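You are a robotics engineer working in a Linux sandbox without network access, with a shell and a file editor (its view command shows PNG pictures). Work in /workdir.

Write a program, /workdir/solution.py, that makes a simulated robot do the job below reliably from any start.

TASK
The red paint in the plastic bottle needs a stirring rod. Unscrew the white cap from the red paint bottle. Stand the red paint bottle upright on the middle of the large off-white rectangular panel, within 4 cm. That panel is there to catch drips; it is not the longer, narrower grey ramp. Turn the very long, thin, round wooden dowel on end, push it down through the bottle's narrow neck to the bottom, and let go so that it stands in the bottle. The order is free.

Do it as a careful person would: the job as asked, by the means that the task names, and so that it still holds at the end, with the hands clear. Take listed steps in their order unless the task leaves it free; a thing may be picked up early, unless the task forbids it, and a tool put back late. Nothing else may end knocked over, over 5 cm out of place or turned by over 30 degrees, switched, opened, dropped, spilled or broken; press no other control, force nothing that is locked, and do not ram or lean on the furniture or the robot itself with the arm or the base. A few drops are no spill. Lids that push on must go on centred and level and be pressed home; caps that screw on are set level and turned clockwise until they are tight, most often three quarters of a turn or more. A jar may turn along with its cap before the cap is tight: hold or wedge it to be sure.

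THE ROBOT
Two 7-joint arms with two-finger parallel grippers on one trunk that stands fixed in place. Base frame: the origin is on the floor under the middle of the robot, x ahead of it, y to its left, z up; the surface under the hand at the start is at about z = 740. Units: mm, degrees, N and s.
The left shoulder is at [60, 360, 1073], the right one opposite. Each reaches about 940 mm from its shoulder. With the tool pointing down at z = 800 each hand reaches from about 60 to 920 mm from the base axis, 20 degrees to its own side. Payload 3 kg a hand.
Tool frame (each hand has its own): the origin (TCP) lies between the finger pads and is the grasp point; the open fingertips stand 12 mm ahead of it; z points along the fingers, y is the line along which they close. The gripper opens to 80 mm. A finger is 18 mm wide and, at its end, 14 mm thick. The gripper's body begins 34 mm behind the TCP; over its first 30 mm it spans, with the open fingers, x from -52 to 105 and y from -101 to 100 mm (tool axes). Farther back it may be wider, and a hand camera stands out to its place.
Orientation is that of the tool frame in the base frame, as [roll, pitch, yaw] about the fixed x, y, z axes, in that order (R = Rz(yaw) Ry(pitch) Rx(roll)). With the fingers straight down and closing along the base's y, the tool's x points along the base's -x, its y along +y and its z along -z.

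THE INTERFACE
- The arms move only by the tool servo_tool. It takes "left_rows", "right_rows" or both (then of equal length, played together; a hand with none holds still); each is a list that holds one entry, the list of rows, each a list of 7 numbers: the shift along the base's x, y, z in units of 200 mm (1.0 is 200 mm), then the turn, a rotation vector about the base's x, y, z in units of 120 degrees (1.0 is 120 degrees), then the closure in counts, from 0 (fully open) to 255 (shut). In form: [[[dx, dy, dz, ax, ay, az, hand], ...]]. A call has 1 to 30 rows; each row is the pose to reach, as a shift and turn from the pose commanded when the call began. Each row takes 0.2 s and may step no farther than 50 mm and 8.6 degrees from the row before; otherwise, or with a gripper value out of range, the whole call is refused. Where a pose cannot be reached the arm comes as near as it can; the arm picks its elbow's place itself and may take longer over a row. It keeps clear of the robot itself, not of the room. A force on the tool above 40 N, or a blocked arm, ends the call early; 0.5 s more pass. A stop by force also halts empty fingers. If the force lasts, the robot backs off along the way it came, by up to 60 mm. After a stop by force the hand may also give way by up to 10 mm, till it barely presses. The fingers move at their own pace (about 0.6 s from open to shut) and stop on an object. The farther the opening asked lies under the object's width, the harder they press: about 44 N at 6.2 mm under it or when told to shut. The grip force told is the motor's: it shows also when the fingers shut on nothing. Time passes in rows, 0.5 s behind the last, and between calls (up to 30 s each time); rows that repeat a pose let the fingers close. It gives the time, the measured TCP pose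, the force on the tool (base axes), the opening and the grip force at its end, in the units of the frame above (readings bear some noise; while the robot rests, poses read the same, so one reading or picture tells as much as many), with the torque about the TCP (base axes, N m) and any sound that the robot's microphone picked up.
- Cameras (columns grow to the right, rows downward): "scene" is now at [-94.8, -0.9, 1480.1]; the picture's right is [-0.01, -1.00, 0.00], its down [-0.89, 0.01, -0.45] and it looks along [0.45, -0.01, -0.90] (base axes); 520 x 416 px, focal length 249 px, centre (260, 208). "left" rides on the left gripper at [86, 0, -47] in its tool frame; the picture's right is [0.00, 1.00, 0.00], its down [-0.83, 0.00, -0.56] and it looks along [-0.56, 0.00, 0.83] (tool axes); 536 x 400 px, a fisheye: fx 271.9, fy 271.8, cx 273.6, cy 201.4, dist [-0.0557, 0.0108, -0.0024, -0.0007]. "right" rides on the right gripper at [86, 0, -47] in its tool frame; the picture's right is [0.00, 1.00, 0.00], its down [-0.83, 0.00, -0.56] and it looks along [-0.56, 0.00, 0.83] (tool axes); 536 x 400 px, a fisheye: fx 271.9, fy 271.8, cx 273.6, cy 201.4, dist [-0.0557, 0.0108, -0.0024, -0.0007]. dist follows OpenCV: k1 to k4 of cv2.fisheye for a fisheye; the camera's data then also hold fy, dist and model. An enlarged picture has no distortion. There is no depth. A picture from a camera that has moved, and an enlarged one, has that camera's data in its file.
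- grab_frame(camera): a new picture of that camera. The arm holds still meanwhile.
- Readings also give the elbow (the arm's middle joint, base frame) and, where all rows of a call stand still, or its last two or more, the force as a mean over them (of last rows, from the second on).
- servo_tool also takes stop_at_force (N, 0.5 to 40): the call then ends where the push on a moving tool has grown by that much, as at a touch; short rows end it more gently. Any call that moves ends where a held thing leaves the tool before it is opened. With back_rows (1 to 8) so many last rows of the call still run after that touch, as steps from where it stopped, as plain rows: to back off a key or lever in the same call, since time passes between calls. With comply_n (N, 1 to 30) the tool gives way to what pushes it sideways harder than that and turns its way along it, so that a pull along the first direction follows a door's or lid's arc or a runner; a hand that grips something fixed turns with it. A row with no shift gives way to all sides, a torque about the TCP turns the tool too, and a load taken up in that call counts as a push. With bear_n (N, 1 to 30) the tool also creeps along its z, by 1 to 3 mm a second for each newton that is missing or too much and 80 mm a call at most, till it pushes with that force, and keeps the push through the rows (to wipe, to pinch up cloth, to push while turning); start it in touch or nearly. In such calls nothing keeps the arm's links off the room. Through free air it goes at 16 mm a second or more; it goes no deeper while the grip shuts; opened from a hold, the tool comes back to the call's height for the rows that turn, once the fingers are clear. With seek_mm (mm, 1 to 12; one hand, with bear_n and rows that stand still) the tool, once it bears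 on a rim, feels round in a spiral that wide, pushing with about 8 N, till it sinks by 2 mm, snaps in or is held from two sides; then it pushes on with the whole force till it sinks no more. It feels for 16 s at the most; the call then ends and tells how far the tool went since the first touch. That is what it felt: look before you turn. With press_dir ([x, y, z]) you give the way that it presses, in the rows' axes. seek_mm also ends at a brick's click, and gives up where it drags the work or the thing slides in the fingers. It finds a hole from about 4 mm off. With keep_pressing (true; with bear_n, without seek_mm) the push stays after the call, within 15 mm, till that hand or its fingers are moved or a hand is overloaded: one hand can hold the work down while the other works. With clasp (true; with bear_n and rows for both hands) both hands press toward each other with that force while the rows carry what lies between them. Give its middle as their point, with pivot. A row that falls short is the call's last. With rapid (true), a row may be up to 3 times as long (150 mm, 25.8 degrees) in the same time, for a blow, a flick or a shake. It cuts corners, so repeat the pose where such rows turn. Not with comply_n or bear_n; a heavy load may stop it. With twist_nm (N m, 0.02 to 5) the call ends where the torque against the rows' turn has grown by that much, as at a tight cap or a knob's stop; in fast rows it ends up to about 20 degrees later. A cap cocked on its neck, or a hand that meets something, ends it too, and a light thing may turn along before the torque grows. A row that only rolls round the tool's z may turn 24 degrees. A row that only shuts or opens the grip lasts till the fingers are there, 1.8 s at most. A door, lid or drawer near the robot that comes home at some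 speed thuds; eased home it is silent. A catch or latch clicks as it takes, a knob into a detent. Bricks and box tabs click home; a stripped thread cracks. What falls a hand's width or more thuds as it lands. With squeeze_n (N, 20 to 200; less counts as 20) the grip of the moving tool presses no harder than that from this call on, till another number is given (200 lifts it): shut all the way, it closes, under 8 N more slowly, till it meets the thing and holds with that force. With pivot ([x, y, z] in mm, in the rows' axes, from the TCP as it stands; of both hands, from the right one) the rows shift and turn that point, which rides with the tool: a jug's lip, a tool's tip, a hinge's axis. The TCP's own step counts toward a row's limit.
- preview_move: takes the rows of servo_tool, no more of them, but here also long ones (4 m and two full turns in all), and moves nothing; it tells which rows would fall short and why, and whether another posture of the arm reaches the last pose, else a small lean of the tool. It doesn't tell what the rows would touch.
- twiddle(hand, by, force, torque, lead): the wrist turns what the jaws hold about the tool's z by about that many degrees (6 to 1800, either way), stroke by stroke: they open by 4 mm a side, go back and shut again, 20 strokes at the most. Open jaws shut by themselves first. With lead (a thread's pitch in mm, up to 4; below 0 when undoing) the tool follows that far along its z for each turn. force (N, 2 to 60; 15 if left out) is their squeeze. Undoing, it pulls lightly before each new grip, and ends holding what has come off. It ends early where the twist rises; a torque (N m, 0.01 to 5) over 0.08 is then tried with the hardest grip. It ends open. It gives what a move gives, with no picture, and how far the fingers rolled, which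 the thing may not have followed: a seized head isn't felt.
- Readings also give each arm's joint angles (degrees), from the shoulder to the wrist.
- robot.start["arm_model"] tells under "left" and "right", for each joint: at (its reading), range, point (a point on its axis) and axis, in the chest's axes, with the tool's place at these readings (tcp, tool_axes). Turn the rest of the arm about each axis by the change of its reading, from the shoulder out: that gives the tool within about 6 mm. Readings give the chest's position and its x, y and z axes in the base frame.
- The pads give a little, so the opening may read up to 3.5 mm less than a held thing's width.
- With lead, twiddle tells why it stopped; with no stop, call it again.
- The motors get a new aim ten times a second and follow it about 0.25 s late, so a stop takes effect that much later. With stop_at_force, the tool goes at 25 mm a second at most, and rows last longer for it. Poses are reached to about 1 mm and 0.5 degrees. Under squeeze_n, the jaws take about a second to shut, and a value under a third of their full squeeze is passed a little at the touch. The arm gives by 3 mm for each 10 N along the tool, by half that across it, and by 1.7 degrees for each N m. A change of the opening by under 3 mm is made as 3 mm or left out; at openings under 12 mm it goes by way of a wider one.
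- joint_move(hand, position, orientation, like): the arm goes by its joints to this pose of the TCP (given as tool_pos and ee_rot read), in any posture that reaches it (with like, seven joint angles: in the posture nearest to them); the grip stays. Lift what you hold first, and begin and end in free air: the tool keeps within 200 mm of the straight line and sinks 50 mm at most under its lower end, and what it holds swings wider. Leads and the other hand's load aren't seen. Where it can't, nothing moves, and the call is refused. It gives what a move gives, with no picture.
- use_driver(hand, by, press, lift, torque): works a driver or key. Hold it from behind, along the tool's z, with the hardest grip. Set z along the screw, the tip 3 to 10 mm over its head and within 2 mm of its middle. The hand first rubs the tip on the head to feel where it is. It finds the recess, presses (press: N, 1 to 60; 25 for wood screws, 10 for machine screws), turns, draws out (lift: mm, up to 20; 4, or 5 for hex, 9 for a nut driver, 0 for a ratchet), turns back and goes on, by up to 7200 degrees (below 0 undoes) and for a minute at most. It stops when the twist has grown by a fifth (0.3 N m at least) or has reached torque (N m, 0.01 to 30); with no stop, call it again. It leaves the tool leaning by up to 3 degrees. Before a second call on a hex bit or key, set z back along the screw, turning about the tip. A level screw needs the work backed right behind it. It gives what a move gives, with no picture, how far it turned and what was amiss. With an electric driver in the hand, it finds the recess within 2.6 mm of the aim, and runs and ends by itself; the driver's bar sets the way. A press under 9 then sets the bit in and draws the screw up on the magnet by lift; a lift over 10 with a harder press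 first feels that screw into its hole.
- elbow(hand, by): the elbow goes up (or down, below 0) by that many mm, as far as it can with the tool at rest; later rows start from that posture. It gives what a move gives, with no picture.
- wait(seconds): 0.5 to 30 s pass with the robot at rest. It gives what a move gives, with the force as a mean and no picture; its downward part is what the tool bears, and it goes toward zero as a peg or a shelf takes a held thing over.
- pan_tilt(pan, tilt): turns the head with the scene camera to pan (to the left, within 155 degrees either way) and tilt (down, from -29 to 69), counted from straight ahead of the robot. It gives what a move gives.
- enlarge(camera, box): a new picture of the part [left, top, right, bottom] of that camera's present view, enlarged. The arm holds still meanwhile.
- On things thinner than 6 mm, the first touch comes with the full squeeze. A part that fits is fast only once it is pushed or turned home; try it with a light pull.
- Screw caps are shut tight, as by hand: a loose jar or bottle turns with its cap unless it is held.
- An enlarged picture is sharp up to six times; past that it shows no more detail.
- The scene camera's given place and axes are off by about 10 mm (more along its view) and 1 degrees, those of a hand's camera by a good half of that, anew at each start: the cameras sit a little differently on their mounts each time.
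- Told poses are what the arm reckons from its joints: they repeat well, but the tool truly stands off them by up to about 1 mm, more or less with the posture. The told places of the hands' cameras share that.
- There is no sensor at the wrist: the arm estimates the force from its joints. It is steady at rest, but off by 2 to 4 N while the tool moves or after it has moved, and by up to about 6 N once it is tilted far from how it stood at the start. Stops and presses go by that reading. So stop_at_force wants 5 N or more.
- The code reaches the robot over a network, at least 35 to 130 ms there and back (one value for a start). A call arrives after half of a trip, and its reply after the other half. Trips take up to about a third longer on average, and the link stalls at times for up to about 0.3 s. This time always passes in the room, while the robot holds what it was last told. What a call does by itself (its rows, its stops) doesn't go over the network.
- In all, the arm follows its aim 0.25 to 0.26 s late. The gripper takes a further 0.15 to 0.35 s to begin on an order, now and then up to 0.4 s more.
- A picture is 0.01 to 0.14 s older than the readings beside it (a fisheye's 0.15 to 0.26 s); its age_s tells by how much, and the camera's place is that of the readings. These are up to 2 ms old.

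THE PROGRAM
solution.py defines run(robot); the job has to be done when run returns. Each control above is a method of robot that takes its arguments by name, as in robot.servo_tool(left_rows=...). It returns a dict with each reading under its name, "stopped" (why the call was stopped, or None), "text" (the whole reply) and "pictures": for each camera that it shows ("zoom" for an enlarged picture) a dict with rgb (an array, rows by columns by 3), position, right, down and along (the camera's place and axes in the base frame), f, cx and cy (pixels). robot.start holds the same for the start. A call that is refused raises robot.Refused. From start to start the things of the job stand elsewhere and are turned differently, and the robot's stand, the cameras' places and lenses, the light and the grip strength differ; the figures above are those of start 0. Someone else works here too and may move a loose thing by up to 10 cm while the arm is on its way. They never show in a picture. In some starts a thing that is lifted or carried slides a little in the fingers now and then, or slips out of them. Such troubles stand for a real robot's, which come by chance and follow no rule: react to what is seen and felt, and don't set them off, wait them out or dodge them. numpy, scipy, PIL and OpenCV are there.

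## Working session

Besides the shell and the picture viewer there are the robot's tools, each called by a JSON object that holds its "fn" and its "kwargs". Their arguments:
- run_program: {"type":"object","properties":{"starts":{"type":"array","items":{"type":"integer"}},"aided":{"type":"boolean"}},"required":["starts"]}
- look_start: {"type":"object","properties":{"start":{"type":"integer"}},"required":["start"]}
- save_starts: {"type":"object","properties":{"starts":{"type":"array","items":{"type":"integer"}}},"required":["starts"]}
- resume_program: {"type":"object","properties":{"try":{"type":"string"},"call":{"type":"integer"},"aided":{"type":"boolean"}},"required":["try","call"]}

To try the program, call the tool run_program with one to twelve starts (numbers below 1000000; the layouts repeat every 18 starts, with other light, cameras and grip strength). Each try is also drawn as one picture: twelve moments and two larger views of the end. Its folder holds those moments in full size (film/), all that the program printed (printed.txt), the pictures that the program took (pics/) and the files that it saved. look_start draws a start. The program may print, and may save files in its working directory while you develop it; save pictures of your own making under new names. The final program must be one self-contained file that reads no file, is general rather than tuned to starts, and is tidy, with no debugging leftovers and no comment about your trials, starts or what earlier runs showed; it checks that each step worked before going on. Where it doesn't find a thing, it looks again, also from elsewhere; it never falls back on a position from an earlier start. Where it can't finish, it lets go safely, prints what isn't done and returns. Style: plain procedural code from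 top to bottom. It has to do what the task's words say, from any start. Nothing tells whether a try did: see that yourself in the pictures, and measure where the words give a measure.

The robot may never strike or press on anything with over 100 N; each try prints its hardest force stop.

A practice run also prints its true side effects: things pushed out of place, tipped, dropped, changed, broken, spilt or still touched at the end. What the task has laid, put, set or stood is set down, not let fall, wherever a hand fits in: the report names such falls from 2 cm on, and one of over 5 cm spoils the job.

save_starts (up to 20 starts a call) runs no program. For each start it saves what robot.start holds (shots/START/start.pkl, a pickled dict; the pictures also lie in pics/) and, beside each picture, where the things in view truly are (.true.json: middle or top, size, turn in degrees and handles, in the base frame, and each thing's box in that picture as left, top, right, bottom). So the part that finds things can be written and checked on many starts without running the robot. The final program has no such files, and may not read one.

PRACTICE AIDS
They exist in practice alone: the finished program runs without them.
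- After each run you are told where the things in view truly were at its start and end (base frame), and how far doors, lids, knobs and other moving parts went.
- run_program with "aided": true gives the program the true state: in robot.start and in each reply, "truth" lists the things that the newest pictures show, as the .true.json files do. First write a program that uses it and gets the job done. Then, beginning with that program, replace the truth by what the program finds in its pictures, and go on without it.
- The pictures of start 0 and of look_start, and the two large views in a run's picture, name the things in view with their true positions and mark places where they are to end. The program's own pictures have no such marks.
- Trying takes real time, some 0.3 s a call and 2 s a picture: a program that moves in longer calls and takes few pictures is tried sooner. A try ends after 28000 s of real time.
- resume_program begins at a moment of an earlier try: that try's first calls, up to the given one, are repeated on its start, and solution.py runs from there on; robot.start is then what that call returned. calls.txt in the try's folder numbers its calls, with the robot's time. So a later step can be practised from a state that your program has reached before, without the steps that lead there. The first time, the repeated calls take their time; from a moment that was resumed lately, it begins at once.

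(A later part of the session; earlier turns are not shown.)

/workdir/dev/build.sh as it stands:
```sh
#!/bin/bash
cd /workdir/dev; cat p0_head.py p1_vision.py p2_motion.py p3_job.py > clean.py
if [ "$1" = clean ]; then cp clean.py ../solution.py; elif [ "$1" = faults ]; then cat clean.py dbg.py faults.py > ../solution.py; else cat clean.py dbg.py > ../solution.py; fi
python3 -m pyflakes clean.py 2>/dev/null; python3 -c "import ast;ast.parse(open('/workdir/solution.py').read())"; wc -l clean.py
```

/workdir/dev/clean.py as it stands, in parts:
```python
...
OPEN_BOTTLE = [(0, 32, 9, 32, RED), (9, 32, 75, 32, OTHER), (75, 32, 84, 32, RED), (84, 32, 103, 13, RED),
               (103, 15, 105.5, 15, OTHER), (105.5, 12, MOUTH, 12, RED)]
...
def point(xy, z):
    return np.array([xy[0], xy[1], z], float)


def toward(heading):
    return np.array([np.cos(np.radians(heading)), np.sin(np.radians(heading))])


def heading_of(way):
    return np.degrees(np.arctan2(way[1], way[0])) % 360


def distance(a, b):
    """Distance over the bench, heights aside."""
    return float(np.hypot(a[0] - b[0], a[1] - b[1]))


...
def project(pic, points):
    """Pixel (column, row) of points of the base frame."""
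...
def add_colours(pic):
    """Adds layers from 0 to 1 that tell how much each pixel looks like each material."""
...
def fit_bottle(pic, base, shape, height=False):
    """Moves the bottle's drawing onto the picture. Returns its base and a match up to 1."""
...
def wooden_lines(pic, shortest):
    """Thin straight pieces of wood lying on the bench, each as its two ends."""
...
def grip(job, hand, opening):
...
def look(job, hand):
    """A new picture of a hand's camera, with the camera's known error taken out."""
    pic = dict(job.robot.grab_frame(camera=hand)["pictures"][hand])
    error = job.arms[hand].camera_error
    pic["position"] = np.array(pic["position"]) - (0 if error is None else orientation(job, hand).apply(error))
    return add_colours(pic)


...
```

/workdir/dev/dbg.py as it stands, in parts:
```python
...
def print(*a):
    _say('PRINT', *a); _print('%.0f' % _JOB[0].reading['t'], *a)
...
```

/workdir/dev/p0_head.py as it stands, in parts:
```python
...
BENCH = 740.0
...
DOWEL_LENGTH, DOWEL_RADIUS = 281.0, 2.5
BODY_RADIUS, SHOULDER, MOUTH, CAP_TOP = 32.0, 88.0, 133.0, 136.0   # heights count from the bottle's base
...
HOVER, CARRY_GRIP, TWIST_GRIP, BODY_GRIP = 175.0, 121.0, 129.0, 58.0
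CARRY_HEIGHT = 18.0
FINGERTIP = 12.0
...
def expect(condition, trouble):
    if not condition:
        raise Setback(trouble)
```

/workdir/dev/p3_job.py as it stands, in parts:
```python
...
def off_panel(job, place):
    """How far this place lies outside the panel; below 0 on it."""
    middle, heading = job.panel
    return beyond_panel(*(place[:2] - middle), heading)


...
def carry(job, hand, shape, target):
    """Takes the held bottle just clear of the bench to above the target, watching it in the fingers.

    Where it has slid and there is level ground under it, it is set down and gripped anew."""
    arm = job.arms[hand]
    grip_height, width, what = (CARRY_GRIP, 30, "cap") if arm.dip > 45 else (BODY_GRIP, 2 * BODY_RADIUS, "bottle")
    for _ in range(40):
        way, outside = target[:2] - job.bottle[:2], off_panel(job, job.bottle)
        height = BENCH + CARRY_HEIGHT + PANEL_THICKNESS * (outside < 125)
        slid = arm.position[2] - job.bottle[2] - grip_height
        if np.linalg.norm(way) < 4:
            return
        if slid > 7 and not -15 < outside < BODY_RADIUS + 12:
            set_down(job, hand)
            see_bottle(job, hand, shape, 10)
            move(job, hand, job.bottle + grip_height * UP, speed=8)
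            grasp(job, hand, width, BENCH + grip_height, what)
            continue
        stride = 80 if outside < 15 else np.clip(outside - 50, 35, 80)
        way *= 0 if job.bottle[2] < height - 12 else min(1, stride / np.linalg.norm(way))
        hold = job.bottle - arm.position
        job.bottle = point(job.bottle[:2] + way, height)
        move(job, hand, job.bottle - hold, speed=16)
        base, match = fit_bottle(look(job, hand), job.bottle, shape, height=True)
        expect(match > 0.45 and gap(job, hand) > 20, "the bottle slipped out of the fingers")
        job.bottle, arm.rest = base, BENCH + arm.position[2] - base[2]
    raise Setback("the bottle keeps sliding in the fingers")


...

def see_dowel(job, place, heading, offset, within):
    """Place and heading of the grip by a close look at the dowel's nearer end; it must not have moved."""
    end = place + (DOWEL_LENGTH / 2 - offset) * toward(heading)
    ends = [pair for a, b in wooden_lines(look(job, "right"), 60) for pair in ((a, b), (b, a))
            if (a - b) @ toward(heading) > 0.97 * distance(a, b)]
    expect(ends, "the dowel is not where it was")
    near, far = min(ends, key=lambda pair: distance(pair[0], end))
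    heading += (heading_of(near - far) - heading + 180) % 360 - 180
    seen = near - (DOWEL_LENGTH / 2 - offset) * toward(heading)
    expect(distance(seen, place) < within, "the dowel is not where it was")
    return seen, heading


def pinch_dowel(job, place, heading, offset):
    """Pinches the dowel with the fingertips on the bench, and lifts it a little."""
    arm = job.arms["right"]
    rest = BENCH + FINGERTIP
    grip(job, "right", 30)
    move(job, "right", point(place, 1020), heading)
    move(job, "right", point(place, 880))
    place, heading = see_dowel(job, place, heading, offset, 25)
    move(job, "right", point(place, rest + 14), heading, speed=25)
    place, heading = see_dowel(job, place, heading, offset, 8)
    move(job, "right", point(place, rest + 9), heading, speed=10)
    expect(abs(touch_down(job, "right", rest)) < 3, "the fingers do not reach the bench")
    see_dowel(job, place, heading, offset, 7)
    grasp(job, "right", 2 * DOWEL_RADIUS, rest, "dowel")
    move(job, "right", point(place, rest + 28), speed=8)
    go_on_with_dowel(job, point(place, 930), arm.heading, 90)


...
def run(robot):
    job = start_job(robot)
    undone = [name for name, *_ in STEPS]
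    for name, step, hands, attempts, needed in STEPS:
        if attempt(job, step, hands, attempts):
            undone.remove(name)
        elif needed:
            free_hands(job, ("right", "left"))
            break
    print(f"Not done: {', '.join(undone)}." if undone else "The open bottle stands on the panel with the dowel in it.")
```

View /tmp/a.png

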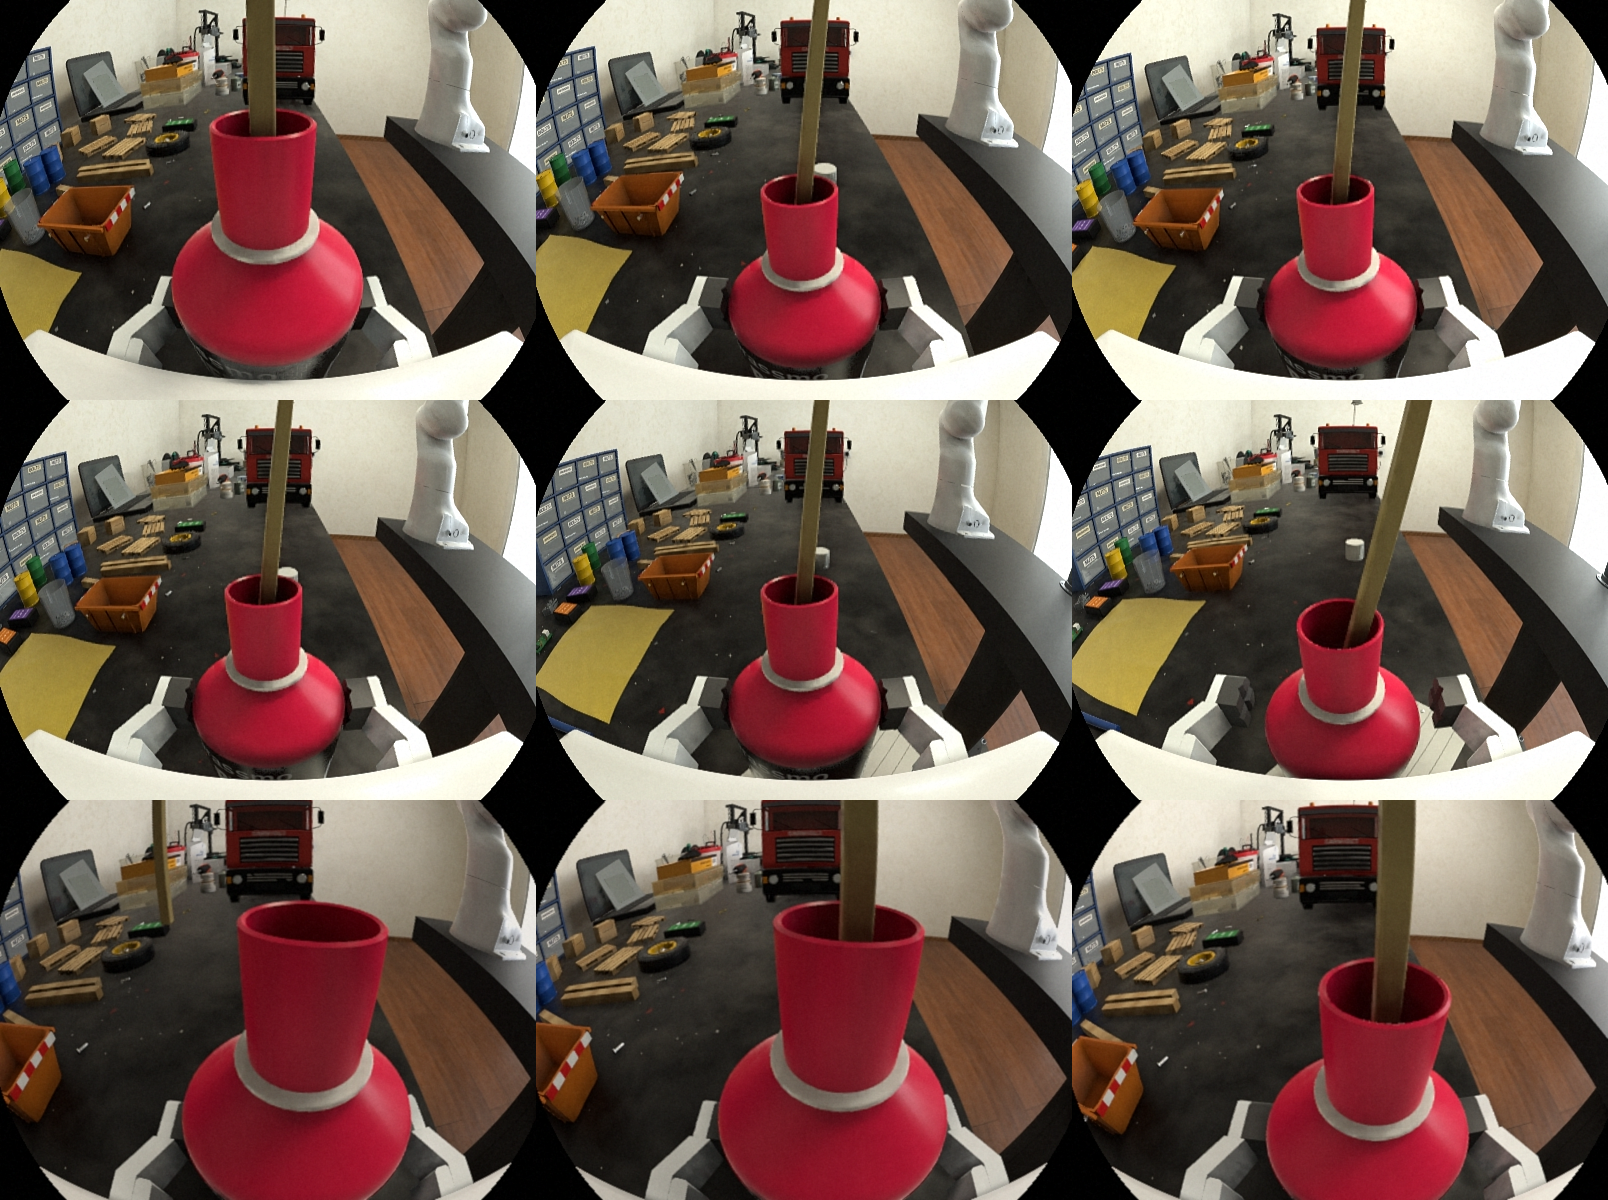

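```bash
cd /workdir; cat > dev/replay.py <<'EOF'
import sys, json, glob, os
import numpy as np
from PIL import Image
sys.path.insert(0,'/workdir/dev')
from clean import *
np.set_printoptions(precision=1, suppress=True)
def load(f):
    d=json.load(open(f+'.json')); d={k:(np.array(v) if isinstance(v,list) else v) for k,v in d.items()}
    d['rgb']=np.array(Image.open(f+'.png').convert('RGB')); return add_colours(d)
if __name__=='__main__':
    run_, first = sys.argv[1], int(sys.argv[2])
    ref=None
    for f in sorted(glob.glob('runs/%s/pics/*_left.png'%run_)):
        n=int(os.path.basename(f)[:3])
        if n<first: continue
        pic=load(f[:-4])
        if pic['along'][2]<-0.7: print(n,'from above'); continue
        tcp=pic['position']-[0,47,86]
        guess=tcp+(ref if ref is not None else [0,0,-58])
        b,m=fit_bottle(pic,guess,OPEN_BOTTLE,height=True)
        if ref is None: err=b-(tcp+[0,0,-58]); 
        ref=b-tcp
        print(n,'tcp',tcp,'base',b-err,'rel',b-err-tcp,'match %.2f'%m)
EOF
python3 dev/replay.py 021_start208 108; python3 dev/replay.py 021_start209 96;  python3 dev/replay.py 021_start210 94
```

```text
108 tcp [477.2  37.6 795.6] base [477.2  37.6 737.6] rel [  0.   0. -58.] match 0.84
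135 tcp [477.3  37.4 795.6] base [477.1  37.2 737.6] rel [ -0.2  -0.2 -58. ] match 0.89
137 tcp [477.2  37.5 795.6] base [476.9  37.2 737.6] rel [ -0.2  -0.2 -58. ] match 0.88
141 tcp [477.3  37.4 795.6] base [477.1  37.2 737.6] rel [ -0.2  -0.2 -58. ] match 0.89
156 tcp [477.2  37.4 795.7] base [477.2  36.9 737.2] rel [  0.   -0.5 -58.5] match 0.82
158 tcp [477.5  37.7 821.8] base [477.2  37.2 763.3] rel [ -0.2  -0.5 -58.5] match 0.81
160 tcp [477.2 100.  822.2] base [477.   99.2 763.4] rel [ -0.2  -0.8 -58.8] match 0.85
162 tcp [477.  134.3 821.9] base [476.8 133.8 763.4] rel [ -0.2  -0.5 -58.5] match 0.84
165 tcp [477.3 170.3 822.7] base [477.8 159.5 738.8] rel [  0.5 -10.8 -83.9] match 0.79
167 tcp [476.4 169.6 846.7] base [477.1 159.1 762.8] rel [  0.7 -10.5 -83.9] match 0.78
169 tcp [476.5 204.3 846.8] base [477.  193.8 762.7] rel [  0.5 -10.5 -84.1] match 0.77
171 tcp [475.6 284.2 848.6] base [476.  273.9 764.7] rel [  0.4 -10.3 -83.9] match 0.77
179 tcp [476.5 284.8 832. ] base [475.4 284.8 745.4] rel [ -1.1   0.  -86.6] match 0.65
183 from above
188 tcp [479.6 351.7 815.9] base [474.9 276.7 741.5] rel [ -4.7 -75.  -74.4] match 0.79
193 tcp [474.9 280.9 804.2] base [479.7 213.4 726.6] rel [  4.8 -67.5 -77.6] match 0.68
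195 tcp [474.8 281.1 821.9] base [480.4 213.  743.9] rel [  5.6 -68.1 -78. ] match 0.67
198 tcp [468.9 280.6 822.9] base [474.5 212.5 744.9] rel [  5.6 -68.1 -78. ] match 0.67
211 from above
96 tcp [499.6  41.2 797. ] base [499.6  41.2 739. ] rel [  0.   0. -58.] match 0.94
123 tcp [499.6  41.2 796.9] base [499.6  41.2 738.9] rel [  0.   0. -58.] match 0.94
125 tcp [499.6  41.1 796.9] base [499.6  41.1 738.9] rel [  0.   0. -58.] match 0.94
129 tcp [499.6  41.1 796.9] base [499.6  41.1 738.9] rel [  0.   0. -58.] match 0.94
144 tcp [499.6  41.1 797. ] base [499.4  41.1 738.8] rel [ -0.2   0.  -58.2] match 0.87
146 tcp [500.2  41.4 815.8] base [499.4  41.4 744.7] rel [ -0.8   0.  -71.1] match 0.78
160 from above
165 tcp [500.9 111.4 808.9] base [504.4 111.7 733.4] rel [  3.5   0.3 -75.5] match -0.49
170 tcp [500.1  39.8 797. ] base [500.5  41.8 738.8] rel [  0.4   2.  -58.2] match 0.85
172 tcp [499.8  40.2 814.6] base [500.2  42.2 756.4] rel [  0.4   2.  -58.2] match 0.85
174 tcp [501.5 119.9 815.2] base [501.9 121.9 757. ] rel [  0.4   2.  -58.2] match 0.85
177 tcp [503.  199.8 815.8] base [503.4 201.8 757.6] rel [  0.4   2.  -58.2] match 0.84
179 tcp [504.5 272.7 823.4] base [504.6 274.5 764.9] rel [  0.1   1.8 -58.5] match 0.83
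181 tcp [505.3 307.4 822.7] base [505.4 309.2 764.2] rel [  0.1   1.8 -58.5] match 0.83
183 tcp [506.3 342.  823.4] base [506.4 343.5 764.6] rel [  0.1   1.5 -58.8] match 0.84
185 tcp [507.7 422.4 824.2] base [507.8 423.9 765.2] rel [  0.1   1.5 -59. ] match 0.84
187 tcp [507.9 430.7 823.1] base [508.  432.2 764.3] rel [  0.1   1.5 -58.8] match 0.83
201 from above
94 tcp [492.2  36.6 796.9] base [492.2  36.6 738.9] rel [  0.   0. -58.] match 0.90
195 tcp [492.2  36.6 796.9] base [492.4  36.6 738.9] rel [  0.2   0.  -58. ] match 0.92
197 tcp [492.2  36.6 796.9] base [492.2  36.6 738.9] rel [  0.   0. -58.] match 0.92
200 tcp [492.2  36.6 796.9] base [492.4  36.6 738.9] rel [  0.2   0.  -58. ] match 0.92
215 tcp [492.1  36.6 796.9] base [492.1  36.1 738.3] rel [  0.   -0.5 -58.6] match 0.86
217 tcp [491.6  37.  814.6] base [491.6  36.6 756. ] rel [  0.   -0.4 -58.6] match 0.86
219 tcp [499.1 116.4 816. ] base [499.2 105.2 738.2] rel [  0.1 -11.2 -77.8] match 0.76
225 tcp [499.9 116.  815.9] base [500.  104.8 738.1] rel [  0.1 -11.2 -77.8] match 0.77
229 tcp [499.5 105.1 814.9] base [500.  104.4 738. ] rel [  0.5  -0.7 -76.9] match 0.74
234 tcp [500.3 105.  815. ] base [500.2 104.5 738.4] rel [ -0.1  -0.5 -76.6] match 0.74
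239 tcp [499.8 104.7 815. ] base [499.7 104.2 756.3] rel [ -0.1  -0.5 -58.7] match 0.86
241 tcp [507.2 185.  815.3] base [507.1 184.3 756.6] rel [ -0.1  -0.7 -58.7] match 0.85
243 tcp [514.5 264.1 816. ] base [514.5 257.6 738.1] rel [ -0.   -6.5 -77.9] match 0.75
248 tcp [513.9 263.9 815.9] base [514.4 257.6 738.1] rel [  0.5  -6.3 -77.8] match 0.74
253 tcp [514.4 257.5 815.8] base [513.  256.6 741.3] rel [ -1.4  -0.9 -74.5] match 0.77
258 tcp [514.3 257.8 815.5] base [514.6 256.5 738.1] rel [  0.3  -1.3 -77.4] match 0.72
262 tcp [514.9 256.4 814.8] base [515.  256.3 755.5] rel [  0.1  -0.1 -59.3] match 0.84
264 tcp [521.3 336.2 815.7] base [521.4 336.1 756.4] rel [  0.1  -0.1 -59.3] match 0.84
266 tcp [524.4 372.2 824.6] base [524.5 372.1 765.3] rel [  0.1  -0.1 -59.3] match 0.83
268 tcp [526.7 407.1 824.2] base [526.8 406.8 764.6] rel [  0.1  -0.3 -59.6] match 0.85
271 tcp [532.1 471.7 824.1] base [532.5 471.6 764.8] rel [  0.4  -0.1 -59.3] match 0.84
284 from above
```

```bash
cd /workdir; python3 - <<'EOF'
p='dev/p3_job.py'
s=open(p).read()
old=s[s.index('def see_dowel('):s.index('def pinch_dowel(')]
new='''def see_dowel(job, place, heading, offset, within):
    """Place and heading of the grip by a close look at the dowel; it must not have moved.

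    The place along it counts from its nearer end, and stays as it is where that end is out of view."""
    pic = look(job, "right")
    reach = DOWEL_LENGTH / 2 - offset
    end = place + reach * toward(heading)
    ends = [pair for a, b in wooden_lines(pic, 60) for pair in ((a, b), (b, a))
            if (a - b) @ toward(heading) > 0.97 * distance(a, b)]
    expect(ends, "the dowel is not where it was")
    near, far = min(ends, key=lambda pair: distance(pair[0], end))
    heading += (heading_of(near - far) - heading + 180) % 360 - 180
    along = toward(heading)
    if project(pic, point(near + 5 * along, BENCH))[1] < 0:
        near = near + max((end - near) @ along, 0) * along
    seen = near - reach * along
    expect(distance(seen, place) < within, "the dowel is not where it was")
    return seen, heading


'''
s=s.replace(old,new)
s=s.replace('''        if slid > 7 and not -15 < outside < BODY_RADIUS + 12:
''','''        over_edge = -15 < outside < BODY_RADIUS + 12 and job.bottle[2] > BENCH + 3
        if slid > 7 and not over_edge:
''')
s=s.replace("way *= 0 if job.bottle[2] < height - 12 else","way *= 0 if job.bottle[2] < height - 10 else")
s=s.replace('''    print(f"Not done: {', '.join(undone)}." if undone else "The open bottle stands on the panel with the dowel in it.")''',
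'''    if undone:
        print(f"Not done: {', '.join(undone)}.")
    else:
        print("The open bottle stands on the panel with the dowel in it.")''')
open(p,'w').write(s)
p='dev/p0_head.py'
s=open(p).read()
s=s.replace("CARRY_HEIGHT = 18.0","CARRY_HEIGHT = 14.0")
open(p,'w').write(s)
EOF
cp dev/faults.py dev/faults_lean.py
cat > dev/faults.py <<'EOF'

# ======== development only: forces rare cases, to exercise them ========
import random as _rnd
_rnd.seed(_time.time_ns())
_cg = choose_dowel_grip
_OFF = _rnd.choice([20.0, 20.0, 25.0, 30.0, 90.0, 100.0])
def choose_dowel_grip(job, pic, ends, offsets):
    if len(offsets) > 2:
        try:
            r = _cg(job, pic, ends, np.array([_OFF])); print('FAULT offset', _OFF); return r
        except Setback: pass
    return _cg(job, pic, ends, offsets)
_mv = move
_LIM = [_rnd.choice([44, 44, 20])]
def move(job, hand, target, *a, **k):
    r = _mv(job, hand, target, *a, **k)
    if hand == 'left' and k.get('speed') == 16 and job.arms['left'].dip < 45 and _LIM and off_panel(job, job.bottle) < _LIM[0]:
        _LIM.pop(); print('FAULT slide at', round(off_panel(job, job.bottle)))
        grip(job, 'left', 67); grip(job, 'left', 0)
    return r
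EOF
dev/build.sh faults; python3 - <<'EOF'
import sys; sys.path.insert(0,'/workdir/dev')
import replay, clean, numpy as np
from types import SimpleNamespace
for f,place,head,off in (('021_start210/pics/107_right',(482,-305.5),240.1,35),('021_start210/pics/122_right',(482,-305.5),240.1,35),('021_start207/pics/129_right',(424,-265),240,50)):
    pic=replay.load('/workdir/runs/'+f)
    clean.look=lambda job,hand: pic
    ls=clean.wooden_lines(pic,60)
    print(f,[ (a.round(),b.round(), clean.project(pic,clean.point(a,740)).round(), clean.project(pic,clean.point(b,740)).round()) for a,b in ls[:1]])
    try: print(clean.see_dowel(None,np.array(place,float),head,off,200))
    except Exception as e: print(e)
EOF
```

```text
1014 clean.py
021_start210/pics/107_right [(array([ 439., -377.]), array([ 546., -191.]), array([285.,   3.]), array([276., 367.]))]
(array([ 480.3, -304.5]), np.float64(240.0659117449556))
021_start210/pics/122_right [(array([ 439., -376.]), array([ 546., -191.]), array([286.,   3.]), array([276., 367.]))]
(array([ 480.6, -304.7]), np.float64(240.08318202899815))
021_start207/pics/129_right [(array([ 423., -266.]), array([572.,  -7.]), array([269.,  30.]), array([271., 393.]))]
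(array([ 468.4, -187.9]), np.float64(240.20164685998458))
```

{"fn": "run_program", "kwargs": {"starts": [120,121,122,123,124,125,126,127], "aided": true}}

```text
start 120: the program ran to its end; ended at 247 s after 154 calls; force stops 0; side effects: none; picture: runs/023_start120/film.png
truly, at the start (base frame, mm): red paint bottle middle [547.0, 92.0, 806.0], turned -95.0 degrees; spare floor panel middle [531.0, 474.0, 744.0], turned -3.0 degrees; wooden dowel middle [500.0, -272.0, 742.0], turned -30.0 degrees; lid middle [547.0, 92.0, 862.0], turned -95.0 degrees; spare wheel middle [720.0, -295.0, 751.0], turned -90.0 degrees; model skip middle [730.0, -45.0, 763.0], turned 0.0 degrees; model timber middle [785.0, -188.0, 747.0], turned -85.0 degrees; model timber middle [800.0, -210.0, 747.0], turned -86.0 degrees
truly, at the end (base frame, mm): red paint bottle middle [533.0, 472.0, 814.0], turned -108.0 degrees; spare floor panel middle [532.0, 478.0, 744.0], turned -2.0 degrees; wooden dowel middle [527.0, 476.0, 889.0], turned 145.0 degrees; lid middle [483.0, -69.0, 754.0], turned 148.0 degrees; model skip middle [730.0, -45.0, 763.0], turned 0.0 degrees
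truly, parts that move: near cab door turns from 0 (shut) to 80 (open) degrees: 0 at the start, 0 to 0 on the way, 0 at the end; far cab door turns from 0 (shut) to 80 (open) degrees: 0 at the start, 0 to 0 on the way, 0 at the end; truck front wheels turns from 0 (shut) to 360 (open) degrees: -0 at the start, -0 to -0 on the way, -0 at the end; drill switch turns from 0 (shut) to 24 (open) degrees: -0 at the start, -0 to -0 on the way, -0 at the end
128 FAULT offset 90.0
208 FAULT slide at 28
247 The open bottle stands on the panel with the dowel in it.

start 121: the program ran to its end; ended at 291 s after 183 calls; force stops 0; side effects: none; picture: runs/023_start121/film.png
truly, at the start (base frame, mm): red paint bottle middle [512.0, 330.0, 806.0], turned -118.0 degrees; spare floor panel middle [479.0, 492.0, 744.0], turned -139.0 degrees; wooden dowel middle [500.0, -172.0, 742.0], turned -30.0 degrees; lid middle [512.0, 330.0, 862.0], turned -118.0 degrees
truly, at the end (base frame, mm): red paint bottle middle [473.0, 492.0, 814.0], turned -82.0 degrees; spare floor panel middle [478.0, 493.0, 744.0], turned -140.0 degrees; wooden dowel middle [476.0, 485.0, 889.0], turned -157.0 degrees; lid middle [470.0, -69.0, 754.0], turned 128.0 degrees; model skip middle [730.0, 55.0, 763.0], turned 0.0 degrees; spare wheel middle [720.0, -195.0, 751.0], turned -90.0 degrees
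truly, parts that move: near cab door turns from 0 (shut) to 80 (open) degrees: 0 at the start, 0 to 0 on the way, 0 at the end; far cab door turns from 0 (shut) to 80 (open) degrees: 0 at the start, 0 to 0 on the way, 0 at the end; truck front wheels turns from 0 (shut) to 360 (open) degrees: -0 at the start, -0 to -0 on the way, -0 at the end
154 FAULT offset 100.0
235 FAULT slide at 36
291 The open bottle stands on the panel with the dowel in it.

start 122: the program ran to its end; ended at 317 s after 184 calls; force stops 0; side effects: paint red tipped; nut cup tipped; spilled 103 ml or g; skip was pushed out of place; nut cup was pushed out of place; something was spilt; picture: runs/023_start122/film.png
truly, at the start (base frame, mm): red paint bottle middle [540.0, 173.0, 806.0], turned 45.0 degrees; spare floor panel middle [508.0, 571.0, 744.0], turned 123.0 degrees; wooden dowel middle [450.0, -172.0, 742.0], turned -30.0 degrees; lid middle [540.0, 173.0, 862.0], turned 45.0 degrees
truly, at the end (base frame, mm): red paint bottle middle [633.0, 180.0, 771.0], turned 142.0 degrees; spare floor panel middle [508.0, 571.0, 744.0], turned 123.0 degrees; wooden dowel middle [569.0, 48.0, 757.0], turned 157.0 degrees; lid middle [440.0, -66.0, 754.0], turned -69.0 degrees; spare wheel middle [670.0, -195.0, 751.0], turned -90.0 degrees; model timber middle [734.0, -87.0, 747.0], turned -85.0 degrees; model timber middle [750.0, -110.0, 747.0], turned -86.0 degrees; model timber middle [767.0, -25.0, 747.0], turned -107.0 degrees
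truly, parts that move: near cab door turns from 0 (shut) to 80 (open) degrees: 0 at the start, 0 to 0 on the way, 0 at the end; far cab door turns from 0 (shut) to 80 (open) degrees: 0 at the start, 0 to 0 on the way, 0 at the end; truck front wheels turns from 0 (shut) to 360 (open) degrees: -0 at the start, -0 to -0 on the way, -0 at the end
133 FAULT offset 30.0
218 FAULT slide at 10
224 Setback: the left hand lost what it held.
253 Setback: the bottle is not where it was.
272 Setback: the bottle is not where it was.
297 Setback: the upright bottle with the panel is not to be seen.
314 Setback: the upright bottle with the panel is not to be seen.
317 Not done: standing the bottle on the panel.

start 123: the program ran to its end; ended at 306 s after 190 calls; force stops 0; side effects: paint red tipped; spilled 111 ml or g; paint red was dropped, not set down; something was spilt; picture: runs/023_start123/film.png
truly, at the start (base frame, mm): red paint bottle middle [630.0, -131.0, 806.0], turned 89.0 degrees; spare floor panel middle [464.0, 434.0, 744.0], turned -109.0 degrees; wooden dowel middle [500.0, -272.0, 742.0], turned -30.0 degrees; lid middle [630.0, -131.0, 862.0], turned 89.0 degrees; far cab door middle [599.0, -595.0, 899.0], turned to 0.0 degrees (shut 0.0, open 80.0); near cab door middle [425.0, -595.0, 899.0], turned to 0.0 degrees (shut 0.0, open 80.0); spare wheel middle [720.0, -295.0, 751.0], turned -90.0 degrees; green battery middle [730.0, -400.0, 750.0], turned -86.0 degrees
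truly, at the end (base frame, mm): red paint bottle middle [433.0, 310.0, 31.0], turned 5.0 degrees; spare floor panel middle [464.0, 434.0, 744.0], turned -109.0 degrees; wooden dowel middle [444.0, 118.0, 14.0], turned -178.0 degrees; lid middle [464.0, -71.0, 754.0], turned -28.0 degrees; model skip middle [730.0, -45.0, 763.0], turned 0.0 degrees
truly, parts that move: far cab door turns from 0 (shut) to 80 (open) degrees: 0 at the start, 0 to 0 on the way, 0 at the end; near cab door turns from 0 (shut) to 80 (open) degrees: 0 at the start, 0 to 0 on the way, 0 at the end; truck front wheels turns from 0 (shut) to 360 (open) degrees: -0 at the start, -0 to -0 on the way, -0 at the end
138 FAULT offset 20.0
219 FAULT slide at 3
221 Setback: the bottle slipped out of the fingers.
249 Setback: the upright bottle with the panel is not to be seen.
267 Setback: the upright bottle with the panel is not to be seen.
285 Setback: the upright bottle with the panel is not to be seen.
303 Setback: the upright bottle with the panel is not to be seen.
306 Not done: standing the bottle on the panel.

start 124: the program ran to its end; ended at 241 s after 152 calls; force stops 0; side effects: none; picture: runs/023_start124/film.png
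truly, at the start (base frame, mm): red paint bottle middle [441.0, 38.0, 806.0], turned 60.0 degrees; spare floor panel middle [475.0, 386.0, 744.0], turned -82.0 degrees; wooden dowel middle [450.0, -222.0, 742.0], turned -30.0 degrees; lid middle [441.0, 38.0, 862.0], turned 60.0 degrees; spare wheel middle [670.0, -245.0, 751.0], turned -90.0 degrees; far cab door middle [549.0, -545.0, 899.0], turned to 0.0 degrees (shut 0.0, open 80.0); model timber middle [735.0, -138.0, 747.0], turned -85.0 degrees; model skip middle [680.0, 5.0, 763.0], turned 0.0 degrees; paint brush middle [764.0, 291.0, 745.0], turned 5.0 degrees; model timber middle [750.0, -160.0, 747.0], turned -86.0 degrees; green battery middle [680.0, -350.0, 750.0], turned -86.0 degrees
truly, at the end (base frame, mm): red paint bottle middle [474.0, 372.0, 814.0], turned 58.0 degrees; spare floor panel middle [475.0, 392.0, 744.0], turned -83.0 degrees; wooden dowel middle [469.0, 364.0, 903.0], turned -32.0 degrees; lid middle [457.0, -64.0, 754.0], turned -57.0 degrees; model skip middle [680.0, 5.0, 763.0], turned 0.0 degrees; spare wheel middle [670.0, -245.0, 751.0], turned -90.0 degrees; model timber middle [735.0, -138.0, 747.0], turned -85.0 degrees; model timber middle [760.0, -75.0, 747.0], turned -104.0 degrees; model timber middle [750.0, -160.0, 747.0], turned -86.0 degrees
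truly, parts that move: far cab door turns from 0 (shut) to 80 (open) degrees: 0 at the start, 0 to 0 on the way, 0 at the end; near cab door turns from 0 (shut) to 80 (open) degrees: 0 at the start, 0 to 0 on the way, 0 at the end; truck front wheels turns from 0 (shut) to 360 (open) degrees: -0 at the start, -0 to -0 on the way, -0 at the end
126 FAULT offset 25.0
202 FAULT slide at 17
241 The open bottle stands on the panel with the dowel in it.

start 125: the program ran to its end; ended at 321 s after 200 calls; force stops 0; side effects: paint red tipped; spilled 131 ml or g; something was spilt; red paint bottle was let fall 4 cm into its place; picture: runs/023_start125/film.png
truly, at the start (base frame, mm): red paint bottle middle [582.0, 156.0, 806.0], turned -97.0 degrees; spare floor panel middle [410.0, 251.0, 744.0], turned -82.0 degrees; wooden dowel middle [450.0, -172.0, 742.0], turned -30.0 degrees; lid middle [582.0, 156.0, 862.0], turned -97.0 degrees; spare wheel middle [670.0, -195.0, 751.0], turned -90.0 degrees; model timber middle [735.0, -88.0, 747.0], turned -85.0 degrees; far cab door middle [549.0, -495.0, 899.0], turned to 0.0 degrees (shut 0.0, open 80.0); model skip middle [680.0, 55.0, 763.0], turned 0.0 degrees
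truly, at the end (base frame, mm): red paint bottle middle [432.0, 131.0, 771.0], turned -73.0 degrees; spare floor panel middle [408.0, 256.0, 744.0], turned -81.0 degrees; wooden dowel middle [290.0, 93.0, 728.0], turned -165.0 degrees; lid middle [461.0, -71.0, 755.0], turned 86.0 degrees; model skip middle [680.0, 55.0, 763.0], turned 0.0 degrees; spare wheel middle [670.0, -195.0, 751.0], turned -90.0 degrees; model timber middle [735.0, -88.0, 747.0], turned -85.0 degrees; model timber middle [750.0, -110.0, 747.0], turned -86.0 degrees; model timber middle [760.0, -25.0, 747.0], turned -104.0 degrees
truly, parts that move: far cab door turns from 0 (shut) to 80 (open) degrees: 0 at the start, 0 to 0 on the way, 0 at the end; near cab door turns from 0 (shut) to 80 (open) degrees: 0 at the start, 0 to 0 on the way, 0 at the end; truck front wheels turns from 0 (shut) to 360 (open) degrees: -0 at the start, -0 to -0 on the way, -0 at the end
135 FAULT offset 25.0
206 FAULT slide at 21
221 Setback: the left hand lost what it held.
256 Setback: the upright bottle with the panel is not to be seen.
276 Setback: the upright bottle with the panel is not to be seen.
298 Setback: the upright bottle with the panel is not to be seen.
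319 Setback: the upright bottle with the panel is not to be seen.
321 Not done: standing the bottle on the panel.

start 126: the program ran to its end; ended at 238 s after 147 calls; force stops 0; side effects: none; picture: runs/023_start126/film.png
truly, at the start (base frame, mm): red paint bottle middle [396.0, 56.0, 806.0], turned -92.0 degrees; spare floor panel middle [472.0, 371.0, 744.0], turned -19.0 degrees; wooden dowel middle [450.0, -222.0, 742.0], turned -30.0 degrees; lid middle [396.0, 56.0, 862.0], turned -92.0 degrees; spare wheel middle [670.0, -245.0, 751.0], turned -90.0 degrees; model timber middle [735.0, -138.0, 747.0], turned -85.0 degrees; model skip middle [680.0, 5.0, 763.0], turned 0.0 degrees; model timber middle [750.0, -160.0, 747.0], turned -86.0 degrees; green battery middle [680.0, -350.0, 750.0], turned -86.0 degrees; far cab door middle [549.0, -545.0, 899.0], turned to 0.0 degrees (shut 0.0, open 80.0); model timber middle [760.0, -75.0, 747.0], turned -104.0 degrees; model pallet middle [775.0, -255.0, 745.0], turned -99.0 degrees
truly, at the end (base frame, mm): red paint bottle middle [469.0, 373.0, 814.0], turned -92.0 degrees; spare floor panel middle [472.0, 371.0, 744.0], turned -19.0 degrees; wooden dowel middle [463.0, 376.0, 892.0], turned 179.0 degrees; lid middle [458.0, -70.0, 754.0], turned 152.0 degrees; model skip middle [680.0, 5.0, 763.0], turned 0.0 degrees; spare wheel middle [670.0, -245.0, 751.0], turned -90.0 degrees; model timber middle [735.0, -138.0, 747.0], turned -85.0 degrees; model timber middle [760.0, -75.0, 747.0], turned -104.0 degrees
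truly, parts that move: far cab door turns from 0 (shut) to 80 (open) degrees: 0 at the start, 0 to 0 on the way, 0 at the end; near cab door turns from 0 (shut) to 80 (open) degrees: 0 at the start, 0 to 0 on the way, 0 at the end; truck front wheels turns from 0 (shut) to 360 (open) degrees: -0 at the start, -0 to -0 on the way, -0 at the end
130 FAULT offset 100.0
209 FAULT slide at -11
238 The open bottle stands on the panel with the dowel in it.

start 127: the program ran to its end; ended at 308 s after 203 calls; force stops 0; side effects: none; picture: runs/023_start127/film.png
truly, at the start (base frame, mm): red paint bottle middle [334.0, -14.0, 806.0], turned 152.0 degrees; spare floor panel middle [465.0, 433.0, 744.0], turned -65.0 degrees; wooden dowel middle [400.0, -222.0, 742.0], turned -30.0 degrees; paint brush middle [714.0, 291.0, 745.0], turned 5.0 degrees; paint stirrer middle [741.0, 334.0, 744.0], turned -10.0 degrees; model timber middle [700.0, -160.0, 747.0], turned -86.0 degrees; model timber middle [685.0, -138.0, 747.0], turned -85.0 degrees; spare wheel middle [620.0, -245.0, 751.0], turned -90.0 degrees; blue model drum middle [845.0, -150.0, 771.0], turned -90.0 degrees; model timber middle [710.0, -75.0, 747.0], turned -104.0 degrees; model pallet middle [725.0, -255.0, 745.0], turned -99.0 degrees; yellow duster middle [723.0, 156.0, 740.0], its own corners [[623.0, 260.0, 741.0], [617.0, 62.0, 741.0], [816.0, 56.0, 742.0], [822.0, 253.0, 741.0]], 100% lying open; mixing cup middle [820.0, 430.0, 770.0], turned -90.0 degrees
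truly, at the end (base frame, mm): red paint bottle middle [467.0, 419.0, 814.0], turned 165.0 degrees; spare floor panel middle [465.0, 433.0, 744.0], turned -65.0 degrees; wooden dowel middle [474.0, 420.0, 892.0], turned -177.0 degrees; lid middle [420.0, -57.0, 754.0], turned 42.0 degrees; model skip middle [630.0, 5.0, 763.0], turned 0.0 degrees; model timber middle [685.0, -138.0, 747.0], turned -85.0 degrees; model timber middle [710.0, -75.0, 747.0], turned -104.0 degrees; spare wheel middle [620.0, -245.0, 751.0], turned -90.0 degrees; model timber middle [700.0, -160.0, 747.0], turned -86.0 degrees; cup of nuts middle [755.0, 15.0, 770.0], turned -90.0 degrees
truly, parts that move: near cab door turns from 0 (shut) to 80 (open) degrees: 0 at the start, 0 to 0 on the way, 0 at the end; far cab door turns from 0 (shut) to 80 (open) degrees: 0 at the start, 0 to 0 on the way, 0 at the end; truck front wheels turns from 0 (shut) to 360 (open) degrees: -0 at the start, -0 to -0 on the way, -0 at the end; drill switch turns from 0 (shut) to 24 (open) degrees: -0 at the start, -0 to -0 on the way, -0 at the end
130 FAULT offset 100.0
153 Setback: the right hand lost what it held.
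160 FAULT offset 100.0
256 FAULT slide at 35
308 The open bottle stands on the panel with the dowel in it.
```

```bash
cd /workdir; for s in 122 123 125; do echo "== $s"; sed -n '/FAULT slide/,$p' runs/023_start$s/trace.txt | sed -E 's/ panel\[[^]]*\] t0//; s/lid\[.*//; s/ q [-0-9 ]+ / /; s/stopped in row [0-9]+ \(left hand\): //' | head -$([ $s = 123 ] && echo 16 || echo 44) | cut -c1-150; done
```

```text
== 122
 218.4 PRINT FAULT slide at 10
 219.6   l [499.7, 467.9, 820.8] F[4.2, 0.1, 1.2] gap 67.5 
 221.3   l [499.9, 468.2, 820.0] F[4.7, -0.5, 1.2] gap 55.9 
 221.3 PIC 30 carry<place_bottle bottle[500.0, 442.0, 807.0] t1 dowel[494.0, 438.0, 901.0] t6 
 221.3 fit_bottle ({}, [499.3 467.  762. ]) -> ([499.5 440.8 738.8], 0.78) < carry
 223.8   l [499.9, 468.2, 819.8] F[4.9, 0.4, 1.8] gap 55.1 the force on the tool changed by as much as was asked; the commanded pose now li 
 224.5   l [499.9, 468.2, 818.6] F[4.1, -1.6, 2.6] gap 46.4 the held thing left the tool; the commanded pose is now the measured one 
 224.5 touch_down RAISED the left hand lost what it held
 224.5 PRINT Setback: the left hand lost what it held.
 229.5   l [499.7, 468.6, 808.9] F[2.4, 1.1, 1.9] gap 0.0 
 229.5 touch_down (, left, 822.01) -> -13.11 < let_go
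 230.7   l [499.8, 468.4, 807.8] F[2.6, 0.9, 2.5] gap 5.9 
 231.9   l [499.8, 468.4, 807.8] F[2.5, 0.9, 2.5] gap 24.0 
 233.5   l [499.2, 523.0, 818.0] F[4.0, -2.0, 0.0] gap 24.0 
 236.1   l [500.1, 553.3, 1089.8] F[2.1, 0.7, -1.3] gap 24.0 
 241.1   l [442.0, 504.2, 1165.2] F[0.9, 1.7, -1.2] gap 24.0 
 241.1 PIC 31 search<see_from_above bottle[511.0, 306.0, 807.0] t0 dowel[517.0, 302.0, 886.0] t8 
 241.1 fit_bottle ({}, [508.  306.3 740. ]) -> ([513.8 303.  740. ], 0.58) < find_bottle
 241.1 find_panel  -> ([504. 568.], 124) < find_both
 243.0   l [442.1, 504.2, 1165.2] F[1.7, 1.1, -1.0] gap 79.7 
 247.8   l [513.9, 502.7, 1080.0] F[0.6, 1.8, -0.5] gap 79.7 
 250.8   l [514.1, 432.8, 900.5] F[2.5, 0.1, 2.5] gap 79.7 
 252.6   l [514.0, 372.9, 810.5] F[3.6, 0.7, 1.1] gap 79.7 
 252.6 PIC 32 see_bottle<take_by_body bottle[538.0, 290.0, 809.0] t7 dowel[549.0, 277.0, 890.0] t18 
 252.6 fit_bottle ({}, [513.8 303.  740. ]) -> ([548.3 264.8 740. ], 0.39) < see_bottle
 252.6 PRINT Setback: the bottle is not where it was.
 254.7   l [514.0, 428.7, 820.3] F[3.8, -2.6, -0.5] gap 79.7 
 257.3   l [513.3, 458.0, 1090.4] F[2.7, 0.5, -0.9] gap 79.7 
 262.3   l [448.9, 435.8, 1165.2] F[1.3, 0.9, -1.3] gap 79.7 
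 262.3 PIC 33 search<see_from_above bottle[553.0, 258.0, 810.0] t11 dowel[529.0, 253.0, 887.0] t25 
 262.3 fit_bottle ({}, [545.2 247.8 740. ]) -> ([548.2 246.8 740. ], 0.45) < find_bottle
 262.3 find_panel  -> ([504. 568.], 124) < find_both
 267.7   l [547.8, 446.9, 1080.1] F[1.4, 0.2, 0.0] gap 79.7 
 270.7   l [548.2, 377.0, 900.7] F[3.7, -0.7, 1.5] gap 79.7 
 272.5   l [548.2, 316.5, 810.3] F[3.2, -0.3, 1.4] gap 79.7 
 272.5 PIC 34 see_bottle<take_by_body bottle[591.0, 232.0, 808.0] t6 dowel[601.0, 235.0, 887.0] t14 
 272.5 fit_bottle ({}, [548.2 246.8 740. ]) -> ([595.  199.8 740. ], 0.53) < see_bottle
 272.5 PRINT Setback: the bottle is not where it was.
 274.6   l [548.4, 371.8, 819.6] F[3.3, -0.9, -0.7] gap 79.7 
 277.2   l [548.4, 401.6, 1090.1] F[0.9, -0.3, 1.1] gap 79.7 
 282.2   l [489.1, 384.2, 1165.1] F[0.8, 1.6, -1.8] gap 79.7 
 282.2 PIC 35 search<see_from_above bottle[619.0, 215.0, 810.0] t15 dowel[592.0, 209.0, 886.0] t27 
 282.2 fit_bottle ({}, [614.1 232.7 740. ]) -> ([626.6 229.2 740. ], 0.20) < find_bottle
 284.0   l [389.3, 400.4, 1165.2] F[2.1, 0.0, 0.4] gap 79.7 
== 123
 218.6 PRINT FAULT slide at 3
 220.0   l [459.4, 346.9, 822.4] F[-0.9, 1.8, 0.6] gap 66.9 
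 221.4   l [459.4, 346.9, 822.4] F[-0.9, 1.8, 0.6] gap 0.0 
   SOUND ['heard: thud, thud, thud, thud']
 221.4 PIC 29 carry<place_bottle bottle[433.0, 310.0, 32.0] t90 dowel[465.0, 153.0, 20.0] t94 
 221.4 fit_bottle ({}, [458.9 346.2 762. ]) -> ([574.7  95.6 491.2], -1.00) < carry
 221.4 PRINT Setback: the bottle slipped out of the fingers.
 224.6   l [459.4, 346.9, 822.4] F[-1.0, 1.8, 0.7] gap 6.0 
 225.8   l [459.4, 346.9, 822.4] F[-0.9, 1.8, 0.7] gap 24.0 
 227.4   l [459.6, 402.4, 832.4] F[-0.6, 1.0, 0.1] gap 24.0 
 230.1   l [459.9, 432.5, 1090.2] F[0.6, -0.3, 0.0] gap 24.0 
 235.1   l [395.4, 391.3, 1165.2] F[0.4, -0.3, 0.0] gap 24.0 
 235.1 PIC 30 search<see_from_above bottle[433.0, 310.0, 31.0] t91 dowel[444.0, 118.0, 14.0] t95 
 236.2   l [389.4, 399.9, 1165.7] F[1.0, -0.3, -0.3] gap 24.0 
 236.2 PIC 31 search<see_from_above bottle[433.0, 310.0, 31.0] t91 dowel[444.0, 118.0, 14.0] t95 
 238.6   l [469.5, 199.8, 1165.3] F[-0.9, 0.0, 0.8] gap 24.0 
== 125
 205.8 PRINT FAULT slide at 21
 206.9   l [441.2, 146.4, 820.6] F[3.6, -1.0, 1.3] gap 67.5 
 208.6   l [440.9, 146.2, 820.6] F[3.3, -1.0, 1.0] gap 63.0 
 208.6 PIC 27 carry<place_bottle bottle[441.0, 142.0, 807.0] t0 dowel[434.0, 144.0, 881.0] t14 
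 208.6 fit_bottle ({}, [442.6 145.6 762. ]) -> ([441.7 142.6 739.3], 0.76) < carry
 210.4   l [441.3, 146.0, 820.5] F[3.0, -1.6, 1.1] gap 63.0 the force on the tool changed by as much as was asked; the commanded pose now li 
 211.9   l [441.3, 146.0, 820.5] F[2.9, -1.6, 1.2] gap 63.0 the force on the tool changed by as much as was asked; the commanded pose now li 
 211.9 touch_down (, left, 821.41) -> -0.91 < set_down
 212.9   l [441.3, 146.0, 820.5] F[2.9, -1.6, 1.7] gap 68.1 
 214.2   l [441.3, 146.0, 820.5] F[2.9, -1.5, 1.8] gap 80.1 
 214.2 PIC 28 see_bottle<carry bottle[441.0, 142.0, 806.0] t0 dowel[434.0, 144.0, 881.0] t14 
 214.2 fit_bottle ({}, [441.7 142.6 740. ]) -> ([442.2 142.3 740. ], 0.74) < see_bottle
 216.0   l [442.1, 142.2, 799.8] F[0.9, -1.1, 9.0] gap 80.1 
 217.7   l [442.0, 142.0, 799.7] F[1.2, -0.6, 6.5] gap 63.0 
 218.8   l [442.2, 142.5, 820.0] F[3.2, -1.0, -2.0] gap 63.0 
 218.8 PIC 29 carry<place_bottle bottle[442.0, 142.0, 827.0] t1 dowel[435.0, 145.0, 902.0] t14 
 218.8 fit_bottle ({}, [442.2 142.3 762. ]) -> ([442.5 142.5 759.2], 0.87) < carry
 221.2   l [431.5, 175.5, 823.1] F[3.1, -0.9, 2.4] gap 53.1 the held thing left the tool; the commanded pose is now the measured one 
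 221.2 PRINT Setback: the left hand lost what it held.
 222.8   l [431.7, 175.2, 809.5] F[2.0, -2.8, 5.9] gap 0.0 
   SOUND ['heard: thud']
 224.5   l [431.0, 175.7, 803.3] F[3.3, -1.4, 3.3] gap 0.0 
   SOUND ['heard: thud, thud']
 227.2   l [431.1, 176.2, 800.2] F[1.9, -0.8, 3.9] gap 0.0 the force on the tool changed by as much as was asked; the commanded pose now l 
 228.3   l [431.9, 175.4, 800.2] F[1.8, -1.2, 4.2] gap 0.0 the force on the tool changed by as much as was asked; the commanded pose now li 
 228.3 touch_down (, left, 800.80) -> -0.60 < let_go
 229.5   l [431.8, 175.4, 800.2] F[1.8, -1.3, 2.9] gap 6.0 
 230.8   l [431.8, 175.5, 800.2] F[1.9, -1.2, 2.8] gap 24.0 
 232.4   l [431.2, 230.6, 809.8] F[1.4, -2.8, 2.2] gap 24.0 
 235.0   l [431.1, 260.9, 1090.1] F[1.7, -2.1, 0.3] gap 24.0 
 239.9   l [359.3, 209.6, 1164.3] F[0.1, -0.6, -1.0] gap 24.0 
 239.9 PIC 30 search<see_from_above bottle[432.0, 131.0, 771.0] t91 dowel[290.0, 93.0, 728.0] t114 
 239.9 fit_bottle ({}, [392.7 134.2 748. ]) -> ([387.7 126.2 748. ], -0.13) < find_bottle
 242.2   l [389.9, 400.4, 1165.0] F[0.1, -1.4, 0.8] gap 24.0 
 242.2 PIC 31 search<see_from_above bottle[432.0, 131.0, 771.0] t91 dowel[290.0, 93.0, 728.0] t114 
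 242.2 fit_bottle ({}, [393.4 162.4 748. ]) -> ([391.4 148.4 748. ], -0.32) < find_bottle
 242.2 fit_bottle ({}, [464.7 182.  748. ]) -> ([460.7 180.  748. ], -0.60) < find_bottle
 244.8   l [469.6, 200.0, 1164.6] F[1.0, -0.4, 0.0] gap 24.0 
 244.8 PIC 32 search<see_from_above bottle[432.0, 131.0, 771.0] t91 dowel[290.0, 93.0, 728.0] t114 
 244.8 fit_bottle ({}, [406.3 131.8 748. ]) -> ([394.3 135.8 748. ], -0.29) < find_bottle
 248.6   l [450.0, 619.7, 1165.0] F[0.3, -1.2, -0.4] gap 24.0 
 248.6 PIC 33 search<see_from_above bottle[432.0, 131.0, 771.0] t91 dowel[290.0, 93.0, 728.0] t114 
 248.6 fit_bottle ({}, [386.4 190.9 748. ]) -> ([386.4 166.9 748. ], -0.46) < find_bottle
 248.6 fit_bottle ({}, [466.8 209.9 748. ]) -> ([462.8 210.1 748. ], -0.56) < find_bottle
```

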